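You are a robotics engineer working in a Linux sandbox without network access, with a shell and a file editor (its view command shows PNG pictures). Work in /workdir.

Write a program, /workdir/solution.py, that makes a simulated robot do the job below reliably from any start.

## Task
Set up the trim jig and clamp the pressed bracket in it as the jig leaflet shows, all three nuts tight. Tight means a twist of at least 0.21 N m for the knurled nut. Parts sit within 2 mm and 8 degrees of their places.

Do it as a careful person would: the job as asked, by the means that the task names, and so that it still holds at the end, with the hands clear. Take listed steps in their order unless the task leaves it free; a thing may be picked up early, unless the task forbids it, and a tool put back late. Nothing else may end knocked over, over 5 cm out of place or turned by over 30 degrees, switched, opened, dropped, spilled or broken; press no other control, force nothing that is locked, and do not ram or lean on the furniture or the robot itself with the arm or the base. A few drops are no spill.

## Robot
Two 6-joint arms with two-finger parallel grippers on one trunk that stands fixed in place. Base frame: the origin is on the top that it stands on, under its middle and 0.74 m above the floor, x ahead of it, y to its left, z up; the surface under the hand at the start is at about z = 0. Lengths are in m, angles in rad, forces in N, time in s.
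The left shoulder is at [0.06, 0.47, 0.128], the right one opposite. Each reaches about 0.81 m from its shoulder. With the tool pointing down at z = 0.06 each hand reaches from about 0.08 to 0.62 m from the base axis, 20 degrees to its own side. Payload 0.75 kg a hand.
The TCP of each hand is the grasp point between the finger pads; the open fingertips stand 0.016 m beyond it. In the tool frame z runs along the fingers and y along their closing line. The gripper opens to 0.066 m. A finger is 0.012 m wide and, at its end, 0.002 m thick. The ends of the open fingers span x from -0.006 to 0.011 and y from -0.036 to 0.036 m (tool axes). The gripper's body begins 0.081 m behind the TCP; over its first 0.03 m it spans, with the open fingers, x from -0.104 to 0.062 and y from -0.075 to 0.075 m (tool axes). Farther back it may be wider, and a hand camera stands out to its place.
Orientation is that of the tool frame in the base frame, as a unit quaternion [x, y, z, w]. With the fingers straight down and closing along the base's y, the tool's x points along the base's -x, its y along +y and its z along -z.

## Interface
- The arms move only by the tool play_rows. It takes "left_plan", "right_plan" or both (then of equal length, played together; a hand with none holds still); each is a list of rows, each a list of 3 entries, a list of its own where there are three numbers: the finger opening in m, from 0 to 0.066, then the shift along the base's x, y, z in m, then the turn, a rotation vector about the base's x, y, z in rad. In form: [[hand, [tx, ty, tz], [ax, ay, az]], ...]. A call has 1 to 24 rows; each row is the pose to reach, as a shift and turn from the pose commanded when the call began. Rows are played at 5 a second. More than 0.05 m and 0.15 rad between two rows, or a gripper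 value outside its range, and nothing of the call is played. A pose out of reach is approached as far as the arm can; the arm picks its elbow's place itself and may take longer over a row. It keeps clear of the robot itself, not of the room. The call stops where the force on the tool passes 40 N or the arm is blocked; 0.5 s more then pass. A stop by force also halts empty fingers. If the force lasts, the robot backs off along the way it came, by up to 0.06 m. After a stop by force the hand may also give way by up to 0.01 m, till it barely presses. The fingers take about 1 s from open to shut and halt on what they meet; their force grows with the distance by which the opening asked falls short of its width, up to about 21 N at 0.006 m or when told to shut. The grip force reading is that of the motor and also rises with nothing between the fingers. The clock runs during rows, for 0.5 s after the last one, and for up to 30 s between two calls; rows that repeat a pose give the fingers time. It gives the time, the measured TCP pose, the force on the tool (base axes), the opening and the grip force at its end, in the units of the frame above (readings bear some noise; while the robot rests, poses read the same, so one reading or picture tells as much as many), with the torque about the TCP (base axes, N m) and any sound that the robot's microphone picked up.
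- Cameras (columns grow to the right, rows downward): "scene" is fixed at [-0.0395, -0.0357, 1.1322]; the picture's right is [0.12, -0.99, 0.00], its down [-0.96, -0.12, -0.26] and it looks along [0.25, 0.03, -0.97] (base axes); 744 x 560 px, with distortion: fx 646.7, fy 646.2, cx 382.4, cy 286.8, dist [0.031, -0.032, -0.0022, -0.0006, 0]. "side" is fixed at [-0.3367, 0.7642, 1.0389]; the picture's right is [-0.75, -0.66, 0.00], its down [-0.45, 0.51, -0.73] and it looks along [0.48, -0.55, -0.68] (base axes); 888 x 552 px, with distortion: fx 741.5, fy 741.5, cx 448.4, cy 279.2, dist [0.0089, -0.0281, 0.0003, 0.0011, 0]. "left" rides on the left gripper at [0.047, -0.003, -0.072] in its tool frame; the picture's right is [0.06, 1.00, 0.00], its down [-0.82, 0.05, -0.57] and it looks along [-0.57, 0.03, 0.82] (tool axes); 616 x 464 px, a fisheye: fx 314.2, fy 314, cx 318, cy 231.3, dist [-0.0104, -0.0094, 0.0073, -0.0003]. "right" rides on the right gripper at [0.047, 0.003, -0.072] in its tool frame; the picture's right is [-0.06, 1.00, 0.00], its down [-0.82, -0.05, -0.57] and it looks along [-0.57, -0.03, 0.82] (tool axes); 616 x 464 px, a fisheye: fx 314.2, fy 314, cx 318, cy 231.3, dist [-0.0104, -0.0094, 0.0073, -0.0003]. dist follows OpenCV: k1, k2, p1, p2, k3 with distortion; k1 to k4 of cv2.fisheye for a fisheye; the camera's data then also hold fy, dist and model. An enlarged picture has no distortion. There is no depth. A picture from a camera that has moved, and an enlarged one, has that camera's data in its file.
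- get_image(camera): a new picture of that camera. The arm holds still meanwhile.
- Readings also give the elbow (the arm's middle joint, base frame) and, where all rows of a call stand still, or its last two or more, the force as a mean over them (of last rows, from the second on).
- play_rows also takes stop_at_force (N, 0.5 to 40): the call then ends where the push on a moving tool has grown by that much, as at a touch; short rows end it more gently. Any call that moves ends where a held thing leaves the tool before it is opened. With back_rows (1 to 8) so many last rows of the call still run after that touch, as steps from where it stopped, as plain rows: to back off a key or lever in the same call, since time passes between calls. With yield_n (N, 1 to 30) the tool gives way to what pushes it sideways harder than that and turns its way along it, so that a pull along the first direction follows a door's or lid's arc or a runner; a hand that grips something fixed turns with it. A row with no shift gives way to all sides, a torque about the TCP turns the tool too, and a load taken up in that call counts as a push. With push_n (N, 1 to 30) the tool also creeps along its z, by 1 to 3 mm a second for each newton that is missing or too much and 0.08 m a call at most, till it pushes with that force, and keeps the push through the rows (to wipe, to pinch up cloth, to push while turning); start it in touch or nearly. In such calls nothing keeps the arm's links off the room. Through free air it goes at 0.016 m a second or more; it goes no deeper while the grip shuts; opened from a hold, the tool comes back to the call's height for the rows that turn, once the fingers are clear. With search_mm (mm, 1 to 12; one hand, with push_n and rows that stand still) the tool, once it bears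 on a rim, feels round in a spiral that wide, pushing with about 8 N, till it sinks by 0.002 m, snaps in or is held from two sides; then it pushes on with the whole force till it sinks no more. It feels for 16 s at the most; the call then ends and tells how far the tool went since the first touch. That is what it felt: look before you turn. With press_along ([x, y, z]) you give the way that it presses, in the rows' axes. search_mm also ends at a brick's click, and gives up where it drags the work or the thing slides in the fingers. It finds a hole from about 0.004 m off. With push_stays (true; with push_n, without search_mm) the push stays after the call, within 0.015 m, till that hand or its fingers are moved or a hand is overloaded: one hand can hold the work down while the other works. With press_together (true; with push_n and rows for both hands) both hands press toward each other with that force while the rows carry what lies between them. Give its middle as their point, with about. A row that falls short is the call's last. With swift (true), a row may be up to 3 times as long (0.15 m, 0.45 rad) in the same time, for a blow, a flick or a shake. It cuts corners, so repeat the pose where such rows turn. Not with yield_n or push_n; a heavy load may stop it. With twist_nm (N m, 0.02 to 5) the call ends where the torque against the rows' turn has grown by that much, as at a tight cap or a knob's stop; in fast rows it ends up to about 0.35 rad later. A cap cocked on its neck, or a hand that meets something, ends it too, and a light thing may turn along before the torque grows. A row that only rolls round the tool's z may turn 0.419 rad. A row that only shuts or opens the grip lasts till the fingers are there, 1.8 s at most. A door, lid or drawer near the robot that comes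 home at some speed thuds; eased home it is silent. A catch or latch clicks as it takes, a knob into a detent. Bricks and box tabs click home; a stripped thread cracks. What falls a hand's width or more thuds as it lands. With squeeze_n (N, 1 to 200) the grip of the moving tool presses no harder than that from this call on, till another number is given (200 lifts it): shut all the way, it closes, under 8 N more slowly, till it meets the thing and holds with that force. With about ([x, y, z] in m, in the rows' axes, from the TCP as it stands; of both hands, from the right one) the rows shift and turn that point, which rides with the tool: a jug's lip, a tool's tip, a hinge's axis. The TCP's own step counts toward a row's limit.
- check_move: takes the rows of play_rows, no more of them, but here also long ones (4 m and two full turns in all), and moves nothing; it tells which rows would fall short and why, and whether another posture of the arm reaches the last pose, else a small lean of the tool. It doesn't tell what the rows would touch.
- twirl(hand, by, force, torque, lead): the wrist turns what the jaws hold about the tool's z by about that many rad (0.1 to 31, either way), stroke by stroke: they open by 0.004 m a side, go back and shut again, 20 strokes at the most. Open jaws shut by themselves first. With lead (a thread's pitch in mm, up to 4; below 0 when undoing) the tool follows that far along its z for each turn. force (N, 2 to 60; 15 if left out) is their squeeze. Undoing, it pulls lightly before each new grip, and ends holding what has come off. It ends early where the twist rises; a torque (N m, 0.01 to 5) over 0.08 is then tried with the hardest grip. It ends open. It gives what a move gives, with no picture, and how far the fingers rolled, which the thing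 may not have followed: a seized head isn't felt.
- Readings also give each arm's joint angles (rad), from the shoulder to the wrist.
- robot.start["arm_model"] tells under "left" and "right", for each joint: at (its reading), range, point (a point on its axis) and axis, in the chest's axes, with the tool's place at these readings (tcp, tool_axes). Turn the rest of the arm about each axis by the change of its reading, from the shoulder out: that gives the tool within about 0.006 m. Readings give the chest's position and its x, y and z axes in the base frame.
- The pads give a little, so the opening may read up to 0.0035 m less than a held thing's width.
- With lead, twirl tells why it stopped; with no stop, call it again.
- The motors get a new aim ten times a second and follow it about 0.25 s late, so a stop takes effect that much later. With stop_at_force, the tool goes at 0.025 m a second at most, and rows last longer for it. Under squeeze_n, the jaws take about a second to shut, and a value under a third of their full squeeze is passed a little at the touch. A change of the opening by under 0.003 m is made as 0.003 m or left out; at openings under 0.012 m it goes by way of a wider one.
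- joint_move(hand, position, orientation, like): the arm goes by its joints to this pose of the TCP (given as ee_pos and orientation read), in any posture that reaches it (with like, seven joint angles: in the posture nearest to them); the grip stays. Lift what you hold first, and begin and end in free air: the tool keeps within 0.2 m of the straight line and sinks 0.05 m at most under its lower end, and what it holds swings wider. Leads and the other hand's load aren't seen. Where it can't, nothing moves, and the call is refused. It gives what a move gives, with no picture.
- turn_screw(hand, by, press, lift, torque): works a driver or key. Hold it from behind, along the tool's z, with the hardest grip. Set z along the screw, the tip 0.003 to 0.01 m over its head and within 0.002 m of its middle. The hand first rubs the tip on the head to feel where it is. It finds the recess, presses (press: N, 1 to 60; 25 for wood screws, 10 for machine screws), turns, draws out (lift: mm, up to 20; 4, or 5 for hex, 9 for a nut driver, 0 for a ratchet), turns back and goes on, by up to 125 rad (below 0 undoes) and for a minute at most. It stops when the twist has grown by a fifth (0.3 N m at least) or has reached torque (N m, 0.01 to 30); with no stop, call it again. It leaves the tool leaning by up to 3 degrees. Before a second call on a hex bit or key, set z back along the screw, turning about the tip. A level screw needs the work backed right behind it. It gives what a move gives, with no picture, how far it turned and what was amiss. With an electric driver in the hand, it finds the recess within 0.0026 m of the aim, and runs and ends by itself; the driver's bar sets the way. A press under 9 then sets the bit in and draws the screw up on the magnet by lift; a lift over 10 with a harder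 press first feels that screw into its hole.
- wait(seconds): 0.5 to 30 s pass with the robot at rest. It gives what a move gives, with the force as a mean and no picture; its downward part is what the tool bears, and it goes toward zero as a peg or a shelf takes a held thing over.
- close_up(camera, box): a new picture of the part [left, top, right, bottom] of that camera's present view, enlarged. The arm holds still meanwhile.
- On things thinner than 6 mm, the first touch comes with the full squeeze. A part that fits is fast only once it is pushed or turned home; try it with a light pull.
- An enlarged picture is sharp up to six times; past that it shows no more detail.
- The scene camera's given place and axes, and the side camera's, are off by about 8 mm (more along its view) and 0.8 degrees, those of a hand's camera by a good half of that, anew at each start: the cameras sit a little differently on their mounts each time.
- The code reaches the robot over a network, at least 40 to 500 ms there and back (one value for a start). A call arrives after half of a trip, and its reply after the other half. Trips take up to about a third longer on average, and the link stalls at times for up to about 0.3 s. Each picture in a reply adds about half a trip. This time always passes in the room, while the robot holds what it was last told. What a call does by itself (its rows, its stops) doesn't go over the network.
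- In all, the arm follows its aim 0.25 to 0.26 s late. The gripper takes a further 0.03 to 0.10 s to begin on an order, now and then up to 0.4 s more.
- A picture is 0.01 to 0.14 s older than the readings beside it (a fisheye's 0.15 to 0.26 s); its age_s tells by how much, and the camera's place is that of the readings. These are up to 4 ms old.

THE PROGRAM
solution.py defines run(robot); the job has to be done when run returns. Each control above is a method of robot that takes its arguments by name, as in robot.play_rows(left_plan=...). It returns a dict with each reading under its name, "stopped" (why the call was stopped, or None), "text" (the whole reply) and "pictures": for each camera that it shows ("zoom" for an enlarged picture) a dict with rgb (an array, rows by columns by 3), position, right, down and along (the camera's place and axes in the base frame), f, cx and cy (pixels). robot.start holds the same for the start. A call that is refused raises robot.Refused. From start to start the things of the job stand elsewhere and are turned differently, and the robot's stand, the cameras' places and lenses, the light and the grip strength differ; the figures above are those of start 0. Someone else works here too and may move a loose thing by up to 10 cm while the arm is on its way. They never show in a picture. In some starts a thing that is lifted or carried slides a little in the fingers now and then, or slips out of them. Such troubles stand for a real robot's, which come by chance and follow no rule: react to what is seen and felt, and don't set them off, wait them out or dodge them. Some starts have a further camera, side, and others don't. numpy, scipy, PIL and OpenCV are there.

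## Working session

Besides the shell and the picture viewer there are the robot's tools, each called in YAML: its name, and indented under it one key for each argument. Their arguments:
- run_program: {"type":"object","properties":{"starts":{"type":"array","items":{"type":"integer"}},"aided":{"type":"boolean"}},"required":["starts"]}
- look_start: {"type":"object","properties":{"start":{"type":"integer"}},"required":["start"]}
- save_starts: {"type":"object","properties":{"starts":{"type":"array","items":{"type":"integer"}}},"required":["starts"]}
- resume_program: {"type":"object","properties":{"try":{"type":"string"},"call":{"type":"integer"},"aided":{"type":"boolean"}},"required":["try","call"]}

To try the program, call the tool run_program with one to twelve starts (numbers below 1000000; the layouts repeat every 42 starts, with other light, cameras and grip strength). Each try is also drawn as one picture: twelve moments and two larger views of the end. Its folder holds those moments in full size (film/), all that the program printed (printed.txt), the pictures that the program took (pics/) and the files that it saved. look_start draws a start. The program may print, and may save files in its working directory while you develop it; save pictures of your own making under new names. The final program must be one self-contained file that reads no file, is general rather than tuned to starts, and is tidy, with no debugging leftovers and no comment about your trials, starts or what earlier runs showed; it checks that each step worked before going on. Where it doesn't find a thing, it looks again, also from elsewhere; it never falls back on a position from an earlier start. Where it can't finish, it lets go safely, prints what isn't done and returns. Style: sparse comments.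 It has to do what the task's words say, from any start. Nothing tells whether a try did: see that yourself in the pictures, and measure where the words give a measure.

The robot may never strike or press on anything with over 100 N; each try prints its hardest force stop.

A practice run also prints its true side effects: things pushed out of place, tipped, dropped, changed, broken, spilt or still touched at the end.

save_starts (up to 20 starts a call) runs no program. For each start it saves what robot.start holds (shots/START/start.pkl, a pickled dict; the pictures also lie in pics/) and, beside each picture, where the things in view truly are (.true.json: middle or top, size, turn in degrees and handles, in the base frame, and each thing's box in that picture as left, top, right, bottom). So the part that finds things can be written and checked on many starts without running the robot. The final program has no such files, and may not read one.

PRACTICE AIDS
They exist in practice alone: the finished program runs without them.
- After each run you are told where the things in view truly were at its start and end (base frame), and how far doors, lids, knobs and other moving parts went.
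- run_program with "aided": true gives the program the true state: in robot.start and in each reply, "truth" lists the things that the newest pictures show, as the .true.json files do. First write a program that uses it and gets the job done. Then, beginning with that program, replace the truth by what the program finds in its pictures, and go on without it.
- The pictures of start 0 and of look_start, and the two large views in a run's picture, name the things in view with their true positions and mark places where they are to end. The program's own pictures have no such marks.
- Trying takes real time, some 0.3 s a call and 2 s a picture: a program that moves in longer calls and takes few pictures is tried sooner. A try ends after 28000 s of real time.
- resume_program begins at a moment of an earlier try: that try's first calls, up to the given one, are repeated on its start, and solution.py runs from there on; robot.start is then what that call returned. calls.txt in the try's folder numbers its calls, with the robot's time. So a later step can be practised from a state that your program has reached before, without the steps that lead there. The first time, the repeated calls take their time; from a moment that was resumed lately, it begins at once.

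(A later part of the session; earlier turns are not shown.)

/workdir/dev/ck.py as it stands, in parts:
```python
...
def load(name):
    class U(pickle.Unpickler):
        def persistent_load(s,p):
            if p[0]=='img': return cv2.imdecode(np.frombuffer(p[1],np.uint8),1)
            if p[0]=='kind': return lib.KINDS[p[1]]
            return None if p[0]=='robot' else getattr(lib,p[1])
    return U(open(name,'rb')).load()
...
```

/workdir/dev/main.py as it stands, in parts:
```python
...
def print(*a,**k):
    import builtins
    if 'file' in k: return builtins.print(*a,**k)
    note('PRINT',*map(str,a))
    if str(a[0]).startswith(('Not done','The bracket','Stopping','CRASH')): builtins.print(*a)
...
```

View /workdir/runs/058_start268/film.png

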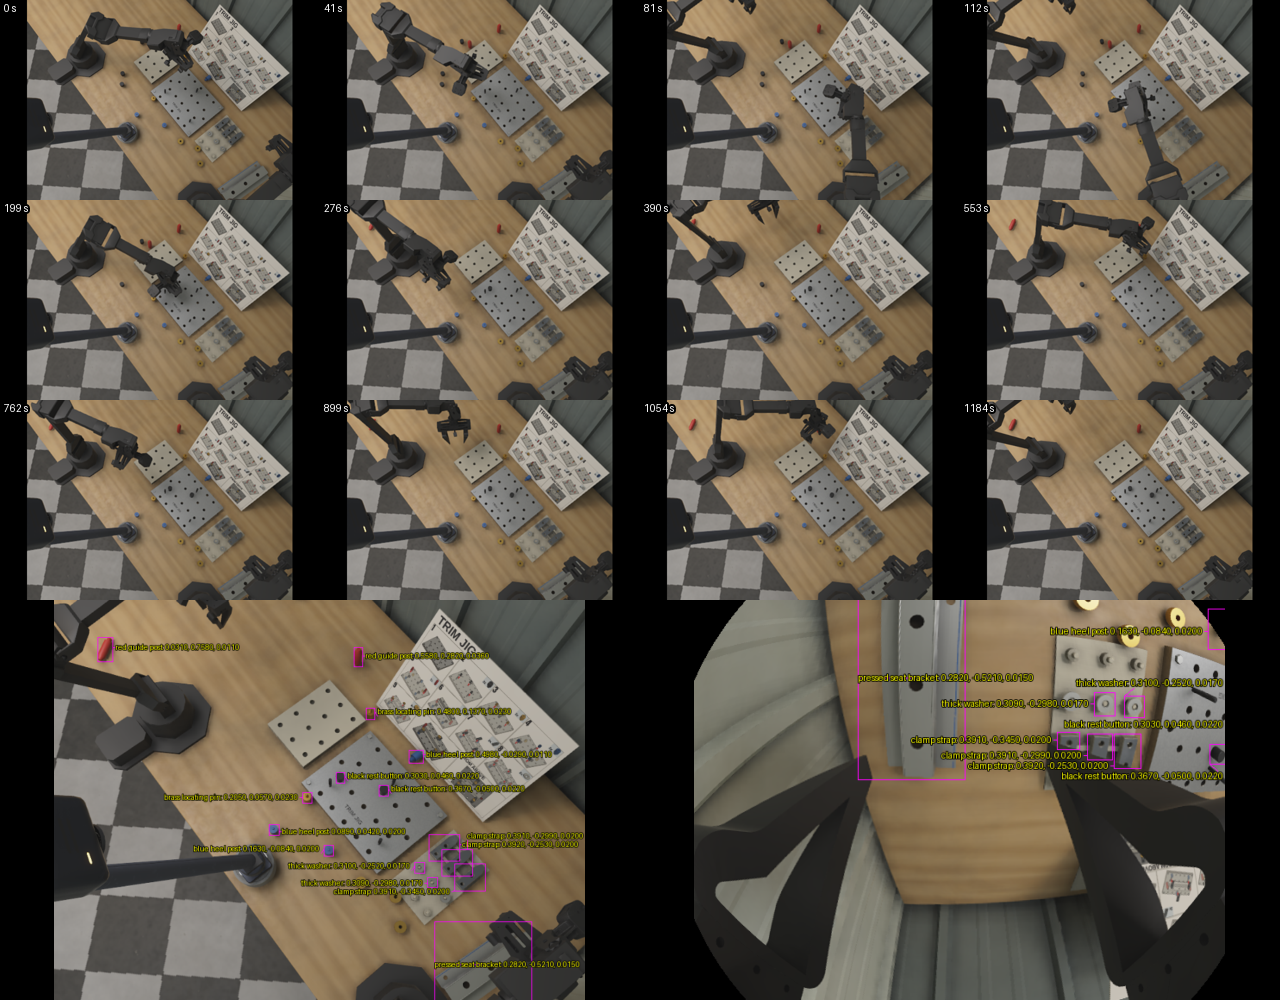

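```bash
cd /workdir; ls runs/058_start268 runs/058_start268/film; ls runs/058_start268/pics | wc -l; cut -c1-220 runs/058_start268/calls.txt | sed -n 1,160p
```

```text
runs/058_start268:
calls.txt
film
film.png
pics
printed.txt
solution.py

runs/058_start268/film:
00_0s.png
01_41s.png
02_81s.png
03_112s.png
04_199s.png
05_276s.png
06_390s.png
07_553s.png
08_762s.png
09_899s.png
10_1054s.png
11_1184s.png
466
1 2.2 s joint_move
2 3.6 s joint_move
3 3.8 s get_image
4 8.1 s play_rows
5 8.3 s get_image
6 12.0 s play_rows
7 12.2 s get_image
8 17.5 s play_rows
9 17.7 s get_image
10 21.6 s play_rows
11 21.8 s get_image
12 27.6 s play_rows
13 27.8 s get_image
14 30.9 s play_rows
15 31.1 s get_image
16 34.9 s play_rows
17 35.1 s get_image
18 38.7 s play_rows
19 38.9 s get_image
20 41.2 s play_rows
21 41.4 s get_image
22 43.8 s play_rows
23 44.0 s get_image
24 48.6 s play_rows
25 48.8 s get_image
26 51.8 s play_rows
27 52.0 s get_image
28 54.4 s play_rows
29 54.6 s get_image
30 57.3 s play_rows
31 57.5 s get_image
32 61.7 s play_rows
33 61.9 s get_image
34 64.5 s play_rows
35 64.7 s get_image
36 67.3 s play_rows
37 67.5 s get_image
38 69.9 s play_rows
39 70.1 s get_image
40 73.7 s play_rows
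41 77.2 s play_rows
42 77.4 s get_image
43 81.4 s play_rows
44 81.6 s get_image
45 87.1 s play_rows
46 87.3 s get_image
47 91.2 s play_rows
48 91.5 s get_image
49 97.2 s play_rows
50 98.1 s play_rows
51 98.3 s get_image
52 101.6 s play_rows
53 101.8 s get_image
54 105.4 s play_rows
55 105.6 s get_image
56 109.2 s play_rows
57 109.4 s get_image
58 111.8 s play_rows
59 112.0 s get_image
60 114.4 s play_rows
61 114.6 s get_image
62 119.2 s play_rows
63 119.4 s get_image
64 122.4 s play_rows
65 122.6 s get_image
66 125.0 s play_rows
67 125.2 s get_image
68 127.8 s play_rows
69 128.0 s get_image
70 132.2 s play_rows
71 132.3 s get_image
72 134.8 s play_rows
73 135.0 s get_image
74 137.4 s play_rows
75 137.6 s get_image
76 140.2 s play_rows
77 140.4 s get_image
78 174.0 s play_rows
79 177.1 s play_rows
80 177.3 s close_up
81 178.9 s play_rows
82 180.4 s play_rows
83 181.6 s play_rows
84 183.1 s play_rows
85 188.6 s play_rows
86 190.3 s play_rows
87 190.5 s close_up
88 192.2 s play_rows
89 197.3 s play_rows
90 199.0 s play_rows
91 200.1 s play_rows
92 202.2 s play_rows
93 202.3 s close_up
94 206.4 s play_rows
95 206.6 s close_up
96 208.2 s play_rows
97 209.9 s play_rows
98 211.2 s play_rows
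99 212.7 s play_rows
100 215.2 s play_rows
101 216.3 s play_rows
102 217.6 s play_rows
103 218.5 s joint_move
104 221.6 s play_rows
105 221.8 s get_image
106 225.8 s play_rows
107 226.0 s get_image
108 230.2 s play_rows
109 230.4 s get_image
110 234.5 s play_rows
111 234.7 s get_image
112 241.9 s play_rows
113 244.6 s play_rows
114 244.8 s get_image
115 247.2 s play_rows
116 247.4 s get_image
117 249.8 s play_rows
118 250.0 s get_image
119 254.6 s play_rows
120 254.8 s get_image
121 257.8 s play_rows
122 258.0 s get_image
123 260.4 s play_rows
124 260.6 s get_image
125 263.2 s play_rows
126 263.4 s get_image
127 267.6 s play_rows
128 267.8 s get_image
129 270.4 s play_rows
130 270.6 s get_image
131 273.0 s play_rows
132 273.2 s get_image
133 275.8 s play_rows
134 276.0 s get_image
135 279.6 s play_rows
136 284.8 s play_rows
137 285.0 s get_image
138 287.4 s play_rows
139 287.6 s get_image
140 290.0 s play_rows
141 290.2 s get_image
142 294.9 s play_rows
143 295.1 s get_image
144 298.1 s play_rows
145 298.3 s get_image
146 300.7 s play_rows
147 300.9 s get_image
148 303.5 s play_rows
149 303.7 s get_image
150 307.9 s play_rows
151 308.1 s get_image
152 310.7 s play_rows
153 310.9 s get_image
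154 313.5 s play_rows
155 313.6 s get_image
156 316.0 s play_rows
157 316.2 s get_image
158 319.5 s play_rows
159 319.7 s get_image
160 323.1 s play_rows
```

```bash
cd /workdir; cat runs/058_start268/printed.txt | cut -c1-250; ls runs/058_start268/pics | grep png | sed -n 30,60p | tr '\n' ' '; cat dev/t27.py; cat src/70_*.py | head -250
```

```text
Setting the rest button down: the left arm was stopped: stopped in row 6 (left hand): the held thing left the tool; the commanded pose is now the measured one.
Recovering: the rest button is not where it should be.
Stopping: not every rest button could be put in its place.
Not done: 1 x rest button to be seated, 2 x locating pin to be seated, 3 x heel post to be seated, 2 x guide post to be seated, 1 x bracket to be seated, 3 x strap to be seated, 3 x washer to be seated, 3 x nut to be seated, 3 x nut to be tightened.
069_right.png 071_right.png 074_right.png 076_right.png 079_right.png 081_right.png 083_right.png 086_right.png 088_right.png 091_right.png 093_right.png 095_right.png 099_zoom.png 107_zoom.png 114_zoom.png 116_zoom.png 128_left.png 130_left.png 132_left.png 135_left.png 138_left.png 141_left.png 143_left.png 145_left.png 147_left.png 150_left.png 152_left.png 154_left.png 156_left.png 158_left.png 161_left.png from ck import *
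import sys
run=sys.argv[1]; a,b=int(sys.argv[2]),int(sys.argv[3]); Zs=zooms(run); ims=[]
for c,f in Zs.items():
    if a<=c<=b:
        d=json.load(open(f[:-4]+'.json')); im=cv2.resize(cv2.imread(f),(200,200),interpolation=cv2.INTER_AREA)
        cv2.putText(im,'%d'%c,(3,15),0,0.5,(0,255,255),1); cv2.putText(im,'%.0f %.0f %.0f'%tuple(np.array(d['position'])*1e3),(3,195),0,0.45,(0,255,255),1); ims.append(im)
while len(ims)%7: ims.append(ims[0]*0)
cv2.imwrite('../v/t27.png',np.vstack([np.hstack(ims[i:i+7]) for i in range(0,len(ims),7)]))
# ---------------------------------------------------------------- picking, placing and screwing

SEEN, GLIMPSED = 0.42, 0.33
PITCH = 1.25 * MM
ROLL = 2.85
TIGHT, SURELY_TIGHT, TIGHT_AIM = 0.21, 0.29, 0.36
NUT_WIDTH, NUT_GAPE = 27.5 * MM, 40.5 * MM
RUNNING_GRIP, TIGHTENING_GRIP = np.array([(0, 0, 18), (1.5, 0, 14.8)]) * MM


def above(T):
    return shifted(T, LIFT * way_in(T))


def nut_stance(arm, p, roll, grip=RUNNING_GRIP):
    """Joint angles that put the given point of the tool on the foot of a nut at p, and their margin."""
    q, margin = arm.ik(pose(p + grip[2] * Z, spin(2, np.arctan2(*(p - arm.base)[1::-1])) @ DOWN))
    return arm.ik(arm.fk(np.r_[q[:5], roll]) @ pose(-grip[0] * X))[0], margin


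class Handler(Cell):
    """Takes parts, sets them down and turns the nuts."""

    def relocate(self, arm, part, lean=None, least=SEEN):
        """Measures the part's pose anew from where the hand is."""
        kind, upright, things = part.kind, abs(part.T[2, 2]), self.world.things(part)
        lean = lean or (0.004 if min(upright, 1 - upright) < 1e-3 else 0.08)
        view = self.zoom(arm, apply(part.T, kind.skin))
        T, found_edges = fit(kind.shape, part.T, [view], [2 * MM, 2 * MM, 1.2 * MM, lean, lean, 0.05], things)
        note('relocate', view, kind.shape, T, found_edges, (apply(T, kind.centre) - apply(part.T, kind.centre)) / MM, np.degrees(angle(T[:3, 2], part.T[:3, 2])))
        if found_edges < least or self.world.without(part).knows(Part(kind, T)):
            raise Lost(part, part.middle)
        part.T = right_way_round(kind, T, [view], things)
        if part.T is not T:
            raise Trouble('the %s lies the other way round' % kind.name)

    def grasp(self, arm, part, target, width, within=1.4 * MM):
        """Comes down on a part from above and shuts the fingers on it."""
        opening = arm.opening
        near, there = (shifted(target, height * way_in(target)) for height in (12 * MM, 1.5 * MM))
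        stopped = arm.follow(arm.line(near)) or arm.follow(arm.line(there), rest=2)
        note('landed', arm.miss(target, (0, 0, 0)) / MM, str(stopped))
        for limit in (14 * MM, 6 * MM, 3 * MM):
            if not stopped and np.linalg.norm(arm.miss(target, (0, 0, 0))[:3]) < limit:
                arm.settle(target, across=within, along=1.4 * MM, lean=0.03, tries=2)
        if np.linalg.norm(arm.miss(target, (0, 0, 0))[:3]) > 4 * MM:
            raise Trouble('the hand does not get to the part')
        arm.grip(0.0)
        note('gripped', arm.miss(target, (0, 0, 0)) / MM, arm.width / MM)
        if not arm.holds(width):
            arm.grip(opening)
            raise Lost(part, part.middle)

    def pick(self, part, stance):
        """Lifts a part, and returns the hold that the hand has got."""
        arm, hold = stance.arm, stance.hold
        part.T = part.T @ stance.symmetry
        self.travel(arm, arm.ik(above(stance.tool))[0], stance.opening)
        self.relocate(arm, part, least=GLIMPSED)
        target = part.T @ hold.G
        self.grasp(arm, part, target, hold.width)
        off = inv(target) @ arm.tool
        arm.load = part.kind.mass
        arm.follow(arm.line(above(target)))
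        return hold.at(hold.G @ twist(np.r_[off[:3, 3] * (1, 0, 1), turn_of(off[:3, :3]) * Y]))

    def measure_hold(self, view, kind, hold):
        """The hold as the picture shows it; the part may have slid or swung between the pads."""
        pad = pose((3.5 * MM, 0, 7 * MM))
        slips = sorted(product((0, -1, 1), repeat=3), key=lambda slip: np.abs(slip).sum())
        best = (0.0, None)
        for x, z, swing in slips:
            guess = view.tool @ pad @ twist(np.array([7 * MM * x, 0, 5 * MM * z, 0, 0.3 * swing, 0])) @ inv(hold.G @ pad)
            T, found_edges = fit(kind.shape, guess, [view], [2 * MM, 0.4 * MM, 1.5 * MM, 0.015, 0.1, 0.015], axes=view.tool[:3, :3])
            best = max(best, (found_edges, T), key=lambda b: b[0])
            if best[0] > 0.55:
                break
        G = inv(best[1]) @ view.tool
        note('held', view, kind.shape, best[1], best[0], (apply(inv(G), kind.centre) - apply(inv(hold.G), kind.centre)) / MM, np.degrees(turn_of((inv(G) @ hold.G)[:3, :3])))
        return hold.at(G) if best[0] > 0.3 else hold

    def put(self, part, hold, stance):
        """Tries to bring a held part to its place. Returns whether it is there, and the hold as it now is."""
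        arm, place, kind = stance.arm, stance.place, part.kind
        self.travel(arm, arm.ik(shifted(stance.tool, LIFT * Z))[0], held=part, load=apply(inv(hold.G), kind.skin))
        around = place.T[:3, 3] + circle(0, 0, 12, 40, 8)[:, :3]
        view = self.zoom(arm, np.vstack([apply(arm.tool @ inv(hold.G), kind.skin), around]))
        hold = self.measure_hold(view, kind, hold)
        target = place.T @ stance.symmetry @ hold.G
        if np.abs(target - stance.tool)[:3].max(0) @ (0, 0, 1, 20) > 0.25:
            return False, hold
        if place.fixture:
            known = self.world.fixtures[place.fixture]
            others = [thing for thing in self.world.things(part) if thing[0] is not place.fixture]
            seen, found_edges = fit(place.fixture, known, [view], [1.2 * MM, 1.2 * MM, 0.7 * MM, 0.002, 0.002, 0.002],
                                    others + [(kind.shape, view.tool @ inv(hold.G))])
            note('fixture', view, place.fixture, seen, found_edges, ((seen @ inv(known) @ place.T)[:3, 3] - place.T[:3, 3]) / MM)
            if found_edges > SEEN:
                target = seen @ inv(known) @ target
        tip = inv(hold.G)[:3, 3]
        if place.depth:
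            offset = self.enter(arm, shifted(target, place.depth * Z), tip, kind)
            if offset is None:
                return False, hold
            target = shifted(target, offset)
        else:
            arm.follow(arm.line(shifted(target, 3 * MM * Z)))
        fall = kind.fall if place.depth else 0
        arm.follow(arm.line(target), push=None if fall else -2.5 * Z)
        note('pushed', arm.miss(target, tip) / MM)
        return not place.depth or arm.miss(target, tip)[2] > -2.5 * MM - fall, hold

    def enter(self, arm, entry, tip, kind):
        """Finds a hole with the held part's tip, or a stud or pins with its holes. Returns where, if it does."""
        slant = arm.jacobian(arm.ik(entry)[0], apply(entry, tip))[:3, 1]
        poised = shifted(entry, 4.2 * MM * slant / slant[2] - 1.2 * MM * Z)
        stopped = arm.follow(arm.line(shifted(poised, MM * Z)), rest=2)
        offsets = level_grid((-4 * MM,) * 2, (4.1 * MM,) * 2, 0.0, 0.5 * MM).reshape(-1, 3)
        chance = np.exp(-((offsets / (2.7 * MM)) ** 2).sum(1) - (offsets @ entry[:3, 1] / (2.7 * MM)) ** 2)
        for _ in range(5):
            if stopped or arm.width < 3 * MM:
                break
            offset = offsets[chance.argmax()]
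            arm.settle(shifted(poised, offset), tip, across=1.2 * MM, along=2 * MM,
                       lean=min(0.03, 1.6 * MM / kind.shape.radius), tries=5)
            note('settled', arm.miss(shifted(poised, offset), tip) / MM, *offset[:2] / MM)
            if np.linalg.norm(arm.miss(shifted(poised, offset), tip)[:3]) > 5 * MM:
                break
            stopped = arm.dip(1.5 * MM - arm.miss(entry, tip)[2], tip, 5.0)
            note('entered', arm.miss(entry, tip) / MM)
            if not stopped and 1.5 * MM < arm.miss(entry, tip)[2] < 2.8 * MM:
                stopped = arm.dip(1.5 * MM, tip, 5.0)
                note('entered again', arm.miss(entry, tip) / MM)
            miss = arm.miss(entry, tip)[:3]
            if miss[2] > 2.8 * MM:
                return offset / 2
            chance *= 1 - 0.9 * np.exp(-(np.linalg.norm((offsets + miss)[:, :2], axis=1) / (2.1 * MM)) ** 4)
        return None

    def let_go(self, part, stance):
        """Opens the hand, withdraws it and looks where the part has come to rest."""
        arm, place, kind = stance.arm, stance.place, part.kind
        arm.load = 0.0
        arm.grip(stance.opening)
        part.T = shifted(place.T @ stance.symmetry, -(kind.fall if place.depth else 0) * Z)
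        if arm.follow(arm.line(above(arm.tool)), rest=4):
            raise Lost(part, part.middle)
        self.relocate(arm, part, lean=0.04)
        self.world.note_seat(part)
        if part.seat is None:
            part.T = levelled(kind, part.T, self.world.without(part))

    def shove(self, part, arm, start, end):
        """Pushes a part along with the shut fingers."""
        before = part.middle
        self.travel(arm, arm.ik(shifted(start, LIFT * Z))[0], 0.03)
        self.relocate(arm, part, least=GLIMPSED)
        start, end = (shifted(T, part.middle - before) for T in (start, end))
        arm.grip(0.0)
        if not arm.follow(arm.line(shifted(start, 12 * MM * Z)), rest=2):
            arm.settle(shifted(start, 12 * MM * Z), across=1.4 * MM, along=2 * MM, lean=0.05, tries=2)
            arm.follow(arm.line(start) + arm.line(end, 0.005, start))
        note('shoved', arm.miss(end, (0, 0, 0)) / MM, (end - start)[:3, 3] / MM, np.degrees(angle(end[:3, 2], -Z)))

    def take_nut(self, nut, roll, grip):
        """Shuts the better placed hand on a nut that is on its stud, and returns that arm."""
        over = nut.T[:3, 3] + LIFT * Z
        arm = max(self.arms, key=lambda arm: min(nut_stance(arm, over, 0)[1], 0.3) + 0.05 * (arm is self.busy))
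        self.travel(arm, nut_stance(arm, over, roll, grip)[0], NUT_GAPE)
        self.relocate(arm, nut, lean=0.04)
        self.grasp(arm, nut, arm.fk(nut_stance(arm, nut.T[:3, 3], roll, grip)[0]), NUT_WIDTH, 1.4 * MM - grip[0] / 2.5)
        return arm

    def leave_nut(self, arm, nut):
        """Unwinds the wrist, lets go of a nut, and returns how far that is still above its seat."""
        arm.roll(arm.q[5])
        arm.grip(NUT_GAPE)
        arm.follow(arm.line(above(arm.tool), 0.008), rest=4)
        if arm.lost:
            arm.sync(arm.q)
        self.relocate(arm, nut, lean=0.04)
        self.world.note_seat(nut)
        return nut.T[2, 3] - NUTS.seats[0][2, 3]

    def screw(self, nut):
        """Runs a nut down its stud, stroke by stroke, till it resists."""
        arm, bottom = self.take_nut(nut, -ROLL, RUNNING_GRIP), NUTS.seats[0][2, 3]
        p = nut.T[:3, 3].copy()
        if p[2] > bottom + 0.6 * NUTS.short:
            arm.dip(0.0, (0, 0, 0), 4.0)
        for _ in range(9):
            start = arm.q[5]
            stopped = arm.roll(ROLL, twist_nm=0.12)
            note('stroke', arm.q[5], arm.torque[2], arm.miss(arm.fk(nut_stance(arm, p, arm.q[5])[0]), (0, 0, 0)) / MM, str(stopped)[:20])
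            p[2] = max(p[2] - (arm.q[5] - start) * PITCH / (2 * np.pi), bottom)
            if stopped:
                break
            arm.drags.append(arm.torque[2])
            arm.grip(NUT_GAPE)
            arm.roll(-ROLL)
            arm.settle(arm.fk(nut_stance(arm, p, -ROLL)[0]), across=1.2 * MM, along=2 * MM, lean=0.035, tries=4)
            arm.grip(0.0)
            if not arm.holds(NUT_WIDTH):
                break
        nut.T = pose(p)
        nut.snug = self.leave_nut(arm, nut) < 1.5 * MM
        note('snug', nut.snug, nut.T[2, 3] / MM)

    def tighten(self, nut):
        """Turns a nut that is down on in small steps, and notes the twist that it took before the fingers slid."""
        arm = self.take_nut(nut, -0.5 + 0.9 * np.sin(2.4 * len(nut.twists)), TIGHTENING_GRIP)
        start, twists = arm.q[5], [0.0]
        for step in np.arange(0.06, 1.6, 0.08):
            arm.roll(start + step)
            twists.append(arm.torque[2] - np.median(arm.drags))
            taken = sorted(twists)[-2]
            sliding = taken > 0.15 and max(twists[-2:]) < taken - 0.08
            if taken > TIGHT_AIM or sliding or (step > 0.6 and taken < 0.06):
                break
        note('tighten', np.array(twists), arm.reply[arm.name + '_finger_force'])
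        nut.snug = self.leave_nut(arm, nut) < 2 * MM and taken > 0.06
        nut.twists = nut.twists + [taken] if nut.snug else []
```

```bash
cd /workdir; python3 - <<'E'
import cv2,numpy as np,json
P='runs/058_start268/pics/'
fs=['114_zoom','116_zoom','128_left','130_left','132_left','135_left']
ims=[]
for f in fs:
    im=cv2.imread(P+f+'.png'); d=json.load(open(P+f+'.json')); print(f,im.shape,np.round(d['position'],3))
    im=cv2.resize(im,(560,420)); cv2.putText(im,f,(3,15),0,0.6,(0,255,255),1); ims.append(im)
cv2.imwrite('v/a.png',np.vstack([np.hstack(ims[:3]),np.hstack(ims[3:])]))
E
cat src/80_job.py
```

```text
114_zoom (616, 616, 3) [0.352 0.058 0.157]
116_zoom (616, 616, 3) [0.386 0.412 0.137]
128_left (464, 616, 3) [0.492 0.33  0.191]
130_left (464, 616, 3) [0.368 0.384 0.195]
132_left (464, 616, 3) [0.309 0.256 0.193]
135_left (464, 616, 3) [0.43  0.199 0.193]
# ---------------------------------------------------------------- the job

SURE, LIKELY, POSSIBLE, DOUBTFUL = 1.18, 1.08, 0.97, 0.85


class Job(Handler):
    def __init__(self, robot):
        super().__init__(robot)
        self.shunned, self.doubts, self.letdowns = [], [], []

    def take_in(self, found, close=False, least=SURE):
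        """Adds finds to the world. Doubtful ones are first looked at from nearby."""
        world = self.world
        for merit, kind, T in found:
            part = Part(kind, T)
            merit -= 0.04 * sum(other.kind is kind and np.linalg.norm(other.middle - part.middle) < 0.01 for other in self.letdowns)
            if world.knows(part) or merit < DOUBTFUL or not world.missing(kind):
                continue
            note('find', kind.name, merit, part.middle / MM, np.degrees(angle(T[:3, 2], Z)))
            if merit > least:
                world.note_seat(part)
                world.parts.append(part)
            elif close:
                self.doubts.append((merit, kind, T))
            else:
                self.search_near(kind, part.middle, 0.03 + kind.shape.radius, close=True)

    def search_near(self, kind, p, reach, close=False):
        views = self.look_around(p, 0.2 if kind is not BRACKETS else 0.25)
        self.take_in(find_parts([kind], views, self.world, p[:2] - reach, p[:2] + reach, True), close, LIKELY if close else SURE)

    def search(self, kind, p=None):
        """Looks for the missing parts of a kind: near p, then all over the table, then where that was poorly seen."""
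        world, reach, spots = self.world, 0.13 + kind.shape.radius, []
        if p is not None:
            self.search_near(kind, np.r_[p[:2], 0.02], reach)
        for height in (0.2, 0.15):
            if world.missing(kind):
                views = [view for arm in self.arms for view in self.survey(arm, height)]
                self.take_in(find_parts([kind], views + self.look_around(world.plate[:3, 3], 0.25), world))
                spots = spots or list(blind_spots(views, world))[:8]
        for spot in spots:
            if world.missing(kind):
                self.search_near(kind, spot, reach)
        doubts = sorted(self.doubts, key=lambda doubt: -doubt[0])
        self.take_in([doubt for doubt in doubts if doubt[1] is kind], close=True, least=POSSIBLE)
        self.doubts = [doubt for doubt in doubts if doubt[1] is not kind]

    def plan_for(self, part, goals, held=None):
        """A direct transfer if there is a good one, else the best way over other places."""
        direct = plan(self.world, self.arms, part, goals, (), held, self.shunned)
        if direct[0] < 2.3:
            return direct
        return plan(self.world, self.arms, part, goals, stopovers(self.world, part), held, self.shunned)

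    def transfer(self, part, goals, first, stance):
        """Picks a part and sets it down as planned, or as is then best if it has shifted in the hand."""
        arm = first.arm
        note('--', part.kind.name, desc(first), desc(stance))
        self.shunned.append((arm, first.tool))
        hold = self.pick(part, first)
        self.shunned.pop()
        for attempt in range(9):
            there = False
            try:
                if arm.width > 3 * MM:
                    there, hold = self.put(part, hold, stance)
            except Trouble as trouble:
                print('Setting the %s down: %s.' % (part.kind.name, trouble))
                self.shunned.append((arm, stance.tool))
            if arm.width < 3 * MM:
                raise Lost(part, arm.tool[:3, 3])
            if there:
                return self.let_go(part, stance)
            self.regain(arm)
            if attempt >= 1:
                self.shunned.append((arm, stance.tool))
            aside = [place for place in stopovers(self.world, part) if not place.fixture] + [Place(part.T, 2.0)]
            transfers = attempt < 5 and self.plan_for(part, goals, (arm, hold))[1]
            transfers = transfers or plan(self.world, self.arms, part, aside, (), (arm, hold), self.shunned)[1]
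            stance = transfers[0][1] if transfers else stance
            note('replanned', desc(stance))
        raise Trouble('the %s cannot be set down' % part.kind.name)

    def move_aside(self, part):
        """Takes a part that is in the way to a free place. Returns whether there was a way to."""
        goals = [place for place in stopovers(self.world, part)
                 if place.fixture is not PLATE and np.linalg.norm(place.T[:3, 3] - part.middle) > 0.06]
        transfers = plan(self.world, self.arms, part, goals, (), None, self.shunned)[1]
        if transfers:
            self.transfer(part, goals, *transfers[0])
        return bool(transfers)

    def advance(self, kind):
        """One move toward having all parts of this kind in their seats."""
        world = self.world
        parts, goals = world.loose(kind), seats_for(world, kind)
        if kind is BRACKETS:
            for part in world.loose():
                over = (np.abs(apply(inv(world.plate), part.middle)[:2]) < PLATE.box[1, :2]).all()
                if over and part.kind is not kind and self.move_aside(part):
                    return
        plans = [(*plan(world, self.arms, part, goals, (), None, self.shunned), part) for part in parts]
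        if min(cost for cost, _, _ in plans) > 2.3:
            plans = [(*self.plan_for(part, goals), part) for part in parts]
        _, transfers, part = min(plans, key=lambda p: p[0])
        if transfers:
            unlike = [(arm, T) for arm, T in self.shunned if not similar(transfers[0][0].tool, T)]
            if len(self.shunned) - len(unlike) >= 2:
                self.shunned = unlike
                self.dislodge(part)
            return self.transfer(part, goals, *transfers[0])
        for part in parts:
            if self.make_way(part, goals):
                return
        parts.sort(key=lambda part: -part.middle[2])
        for part in parts:
            self.dislodge(part)
        raise Lost(parts[0], parts[0].middle)

    def dislodge(self, part):
        """Shoves a part that cannot be taken as it lies, if there is a way to. It then has to be found anew."""
        shove = plan_shove(self.world, self.arms, part)
        if shove:
            self.shove(part, *shove)
            raise Lost(part, part.middle)

    def make_way(self, part, goals):
        """Moves aside a loose neighbour that keeps a part from its goals. Returns whether there was one."""
        world = self.world
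        spots = np.array([part.middle] + [goal.T[:3, 3] for goal in goals])
        distances = {other: np.linalg.norm(spots - other.middle, axis=1).min() for other in world.loose() if other is not part}
        near = sorted((other for other in distances if distances[other] < 0.12 + part.kind.shape.radius), key=distances.get)

        def works_without(others):
            cleared = world.without(*others)
            return others and plan(cleared, self.arms, part, goals, stopovers(cleared, part))[1]

        if not works_without(near):
            return False
        for other in near[::-1]:
            fewer = [neighbour for neighbour in near if neighbour is not other]
            near = fewer if works_without(fewer) else near
        return any(map(self.move_aside, near))

    def step(self, kind):
        """Does the next thing for this kind of part. Returns False where there is none."""
        world = self.world
        nuts = [part for part in world.parts if part.kind is NUTS and part.seat is not None and kind is NUTS]
        slack = [nut for nut in nuts if not nut.snug]
        doubtful = [nut for nut in nuts if max(nut.twists, default=0) < SURELY_TIGHT and len(nut.twists) < 5]
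        if slack:
            self.screw(slack[0])
        elif world.loose(kind):
            self.advance(kind)
        elif world.missing(kind):
            self.search(kind)
            return bool(world.loose(kind))
        elif doubtful:
            self.tighten(doubtful[0])
        else:
            return False
        return True

    def install(self, kind):
        """Seats all parts of a kind, recovering from mishaps on the way."""
        mishaps = 0
        for _ in range(60):
            try:
                if mishaps == 20 or not self.step(kind):
                    break
            except (Trouble, self.robot.Refused) as trouble:
                mishaps += 1
                print('Recovering: %s.' % trouble)
                note('TROUBLE', str(trouble), self.busy.reply['stopped'] or '')
                self.recover(trouble)
        if self.world.free_seats(kind):
            raise Trouble('not every %s could be put in its place' % kind.name)

    def free_hand(self):
        """Lets go of whatever the working hand has, from low down, and lifts the hand clear."""
        arm = self.busy
        if arm.opening == 0 and arm.width > 3 * MM and arm.load:
            with suppress(Trouble):
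                arm.follow(arm.line(shifted(arm.tool, (0.01 - arm.tool[2, 3]) * Z)), stop_at_force=8)
        arm.load = 0.0
        if arm.opening == 0:
            arm.grip(min(arm.width + 0.014, OPEN))
        self.regain(arm)

    def recover(self, trouble):
        self.free_hand()
        if isinstance(trouble, Lost):
            self.world.parts.remove(trouble.part)
            self.letdowns.append(trouble.part)
            with suppress(Trouble):
                self.search(trouble.part.kind, trouble.p)

    def take_stock(self):
        world = self.world
        views = self.calibrate()
        find_fixtures(views, world)
        self.take_in(find_parts([BRACKETS], views, world, high=world.plate[:2, 3] + (1, -0.15)))
        self.take_in(find_parts(PEGS + [NUTS], views, world))

    def do(self):
        self.take_stock()
        for kind in ORDER:
            if self.world.missing(kind):
                self.search(kind)
        for kind in ORDER:
            self.install(kind)

    def leave(self):
        if self.busy:
            if self.busy.opening == 0 or self.busy.lost:
                self.free_hand()
            self.travel(self.busy, self.home(self.busy))

    def undone(self):
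        tasks = ['%d x %s to be seated' % (n, kind.name) for kind in ORDER if (n := len(self.world.free_seats(kind)))]
        slack = len(NUTS.seats) - sum(max(part.twists, default=0) > TIGHT for part in self.world.parts)
        return tasks + ['%d x nut to be tightened' % slack] * bool(slack)


def run(robot):
    job = Job(robot)
    try:
        job.do()
    except (Trouble, robot.Refused) as trouble:
        print('Stopping: %s.' % trouble)
    with suppress(Trouble, robot.Refused):
        job.leave()
    undone = job.undone()
    print('Not done: %s.' % ', '.join(undone) if undone else 'The bracket is clamped and all three nuts are tight.')
```

View /workdir/v/a.png

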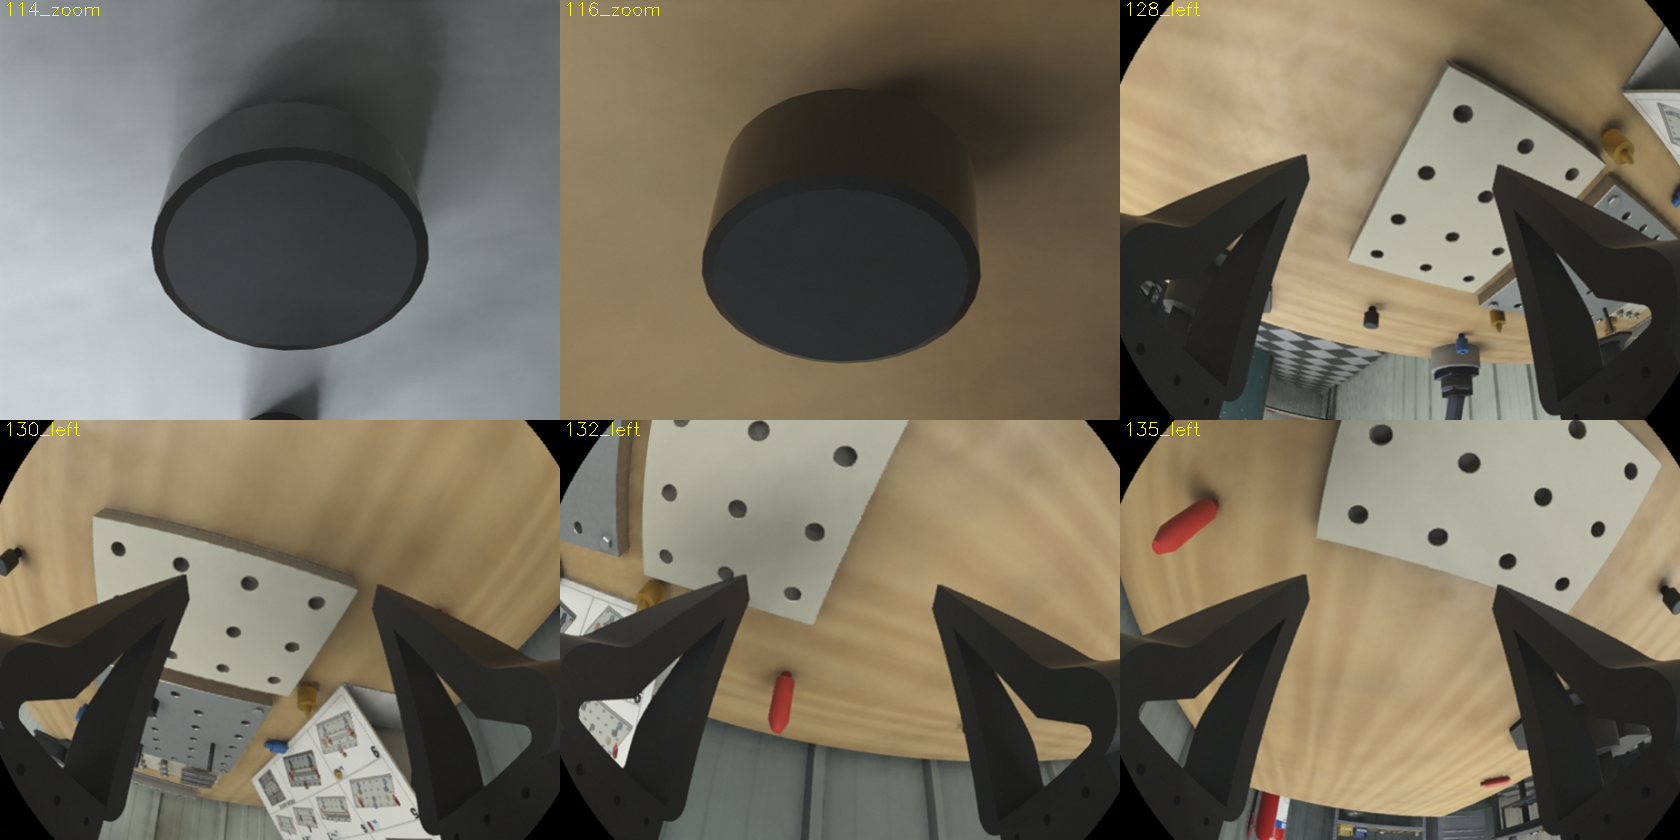

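```bash
cd /workdir; ls src; grep -n "TABLE" src/*.py; cat src/60_*.py
```

```text
00_head.py
10_arm.py
15_shapes.py
20_view.py
25_fit.py
30_calib.py
35_colour.py
40_world.py
42_kinds.py
45_find.py
50_plan.py
60_cell.py
70_handle.py
80_job.py
src/40_world.py:4:TABLE = np.array([(-0.38, -0.592), (0.385, 0.58)])  # from the plate's middle; walls stand at the right and beyond
src/40_world.py:59:        return self.plate[:2, 3] + TABLE
# ---------------------------------------------------------------- the robot at its table

# Offset from the plate's middle (x, y toward the arm's side, z), then the tool's yaw, pitch and roll.
CALIBRATION_POSES = [(0, 0.10, 0.22, 0, 0, 0), (0, 0.10, 0.16, -1.2, 0, 0), (0, 0.06, 0.14, 1.2, 0, 0),
                     (0, 0.06, 0.14, 2.6, 0, 0), (-0.04, 0, 0.135, 0, -0.5, 0), (0, 0.10, 0.135, 0, 0, 0.5),
                     (-0.03, 0.12, 0.135, -0.5, 0, -0.5), (0, 0.14, 0.18, 0.5, 0.2, 0), (0, 0.04, 0.18, -0.6, -0.3, 0.3)]
# Bearing from the shoulder toward the table's middle, distance, the tool's yaw and its backward lean.
SURVEY_POSES = [(44, 0.42, 90, 15), (62, 0.42, 90, 15), (80, 0.42, 90, 15), (60, 0.25, 0, 25), (25, 0.39, 0, 22),
                (5, 0.39, 0, 22), (15, 0.24, 0, 25), (8, 0.30, -90, 15), (33, 0.30, -90, 15), (58, 0.30, -90, 15),
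                (83, 0.30, -90, 15), (-15, 0.39, 0, 22), (-22, 0.25, 0, 25)]


class Cell:
    """Moves the arms about and takes pictures with them."""

    def __init__(self, robot):
        self.robot = robot
        self.arms = [Arm(robot, 'left'), Arm(robot, 'right')]
        self.world = World(self.arms)
        self.busy = None

    @staticmethod
    def home(arm):
        return arm.ik(pose(arm.base * (1, 1, 0) + (0.22, 0, 0.25), DOWN))[0]

    def travel(self, arm, q, opening=None, held=None, load=None):
        if self.busy not in (None, arm):
            other, self.busy = self.busy, None
            self.travel(other, self.home(other))
        self.busy = arm
        path = route(self.world, arm, arm.q, q, max(arm.opening, opening or 0), held, load=load)
        if path is None:
            raise Trouble('no free way for the %s arm' % arm.name)
        stopped = arm.follow(path, opening, rest=4)
        if stopped:
            raise Trouble('the %s arm was stopped: %s' % (arm.name, stopped))

    def look_from(self, arm, q):
        """A list with the picture from there, or an empty one if the arm does not get there."""
        try:
            self.travel(arm, q, OPEN)
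        except Trouble as trouble:
            print('Leaving out a picture: %s.' % trouble)
            self.regain(self.busy)
            return []
        view = View(self.robot.get_image(camera=arm.name)['pictures'][arm.name], arm)
        arm.reading = view.reading
        return [view]

    def zoom(self, arm, points, margin=15):
        """An enlarged picture of these points."""
        lens = View(self.robot.start['pictures'][arm.name])
        uv = lens.project(np.reshape(points, (-1, 3)), arm.tool @ arm.mount)
        half = int(np.clip(np.ptp(uv, axis=0).max() / 2 + margin, 50, lens.size[1] / 2 - 1))
        u, v = np.clip((uv.min(0) + uv.max(0)) / 2, half, lens.size - half).astype(int).tolist()
        reply = self.robot.close_up(camera=arm.name, box=[u - half, v - half, u + half, v + half])
        view = View(reply['pictures']['zoom'], arm)
        arm.reading = view.reading
        return view

    def look_around(self, p, distance=0.2):
        """Pictures of a place from several sides."""
        views = []
        for arm in sorted(self.arms, key=lambda arm: np.linalg.norm(arm.base - p)):
            bearing = np.arctan2(*(p - arm.base)[1::-1])
            for side in (-2.3, -0.8, 0.8, 2.3):
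                options = [view_poses(arm, p, distance + extra, steepness, bearing + side * np.array([1, 0.8, 0.6]))
                           for extra in (0, 0.05) for steepness in (1.05, 1.3, 0.8, 1.5)]
                q, margin = arm.ik(np.concatenate(options))
                for option in q[margin > 0]:
                    if self.world.room(arm, option, OPEN)[0] > 0.015 and route(self.world, arm, arm.q, option, OPEN):
                        views += self.look_from(arm, option)
                        break
            if len(views) >= 3:
                break
        return views

    def regain(self, arm):
        """After a mishap: lifts the hand into free air and sets its commanded pose anew."""
        q = raised(arm, arm.q, 0.05 if arm.tool[2, 3] < 0.12 else 0)
        if q is not None:
            arm.follow([q])
            with suppress(self.robot.Refused):
                arm.sync(q)

    def calibrate(self):
        for arm in self.arms:
            arm.sync(self.home(arm))
        plate = find_plate(View(self.robot.get_image(camera='scene')['pictures']['scene']))
        calibration, views = Calibration(self.arms, plate), []
        self.world.fixtures = {PLATE: plate, LEAFLET_RANGE: plate @ at(180, 0)}
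        for arm in self.arms:
            used = 0
            for dx, dy, z, yaw, pitch, roll in CALIBRATION_POSES:
                p = calibration.plate[:3, 3] + (dx, dy * arm.side, z)
                A = spin(2, np.arctan2(*(p - arm.base)[1::-1]))
                R = A @ spin(0, roll) @ spin(1, pitch) @ spin(2, yaw * arm.side) @ DOWN
                q, margin = arm.ik(pose(p - np.arange(0, 0.2, 0.01)[:, None] * A[:, 0], R))
                for view in self.look_from(arm, q[(margin > 0).argmax()]):
                    views.append(view)
                    used += calibration.add(view, 0.2 if used < 2 else 0.1)
                if used == 7:
                    break
            if used < 4:
                raise Trouble('the %s camera does not find the plate' % arm.name)
            views += self.survey(arm)
        self.world.fixtures[PLATE] = calibration.plate
        for view in views:
            view.update()
        for arm in self.arms:
            learn_tints(arm, [view for view in views if view.arm is arm], self.world.plate)
        return views

    def survey(self, arm, height=0.22):
        views = []
        for bearing, distance, yaw, lean in SURVEY_POSES:
            A = spin(2, np.radians(-arm.side * bearing))
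            R = A @ spin(2, np.radians(-arm.side * yaw)) @ spin(1, np.radians(lean)) @ DOWN
            p = arm.base * (1, 1, 0) + A[:, 0] * distance + height * Z
            q, margin = arm.ik(pose(p, R))
            if margin > 0 and p[1] < self.world.table[1, 1] and self.world.room(arm, q, OPEN)[0] > 0.015:
                views += self.look_from(arm, q)
        return views
```

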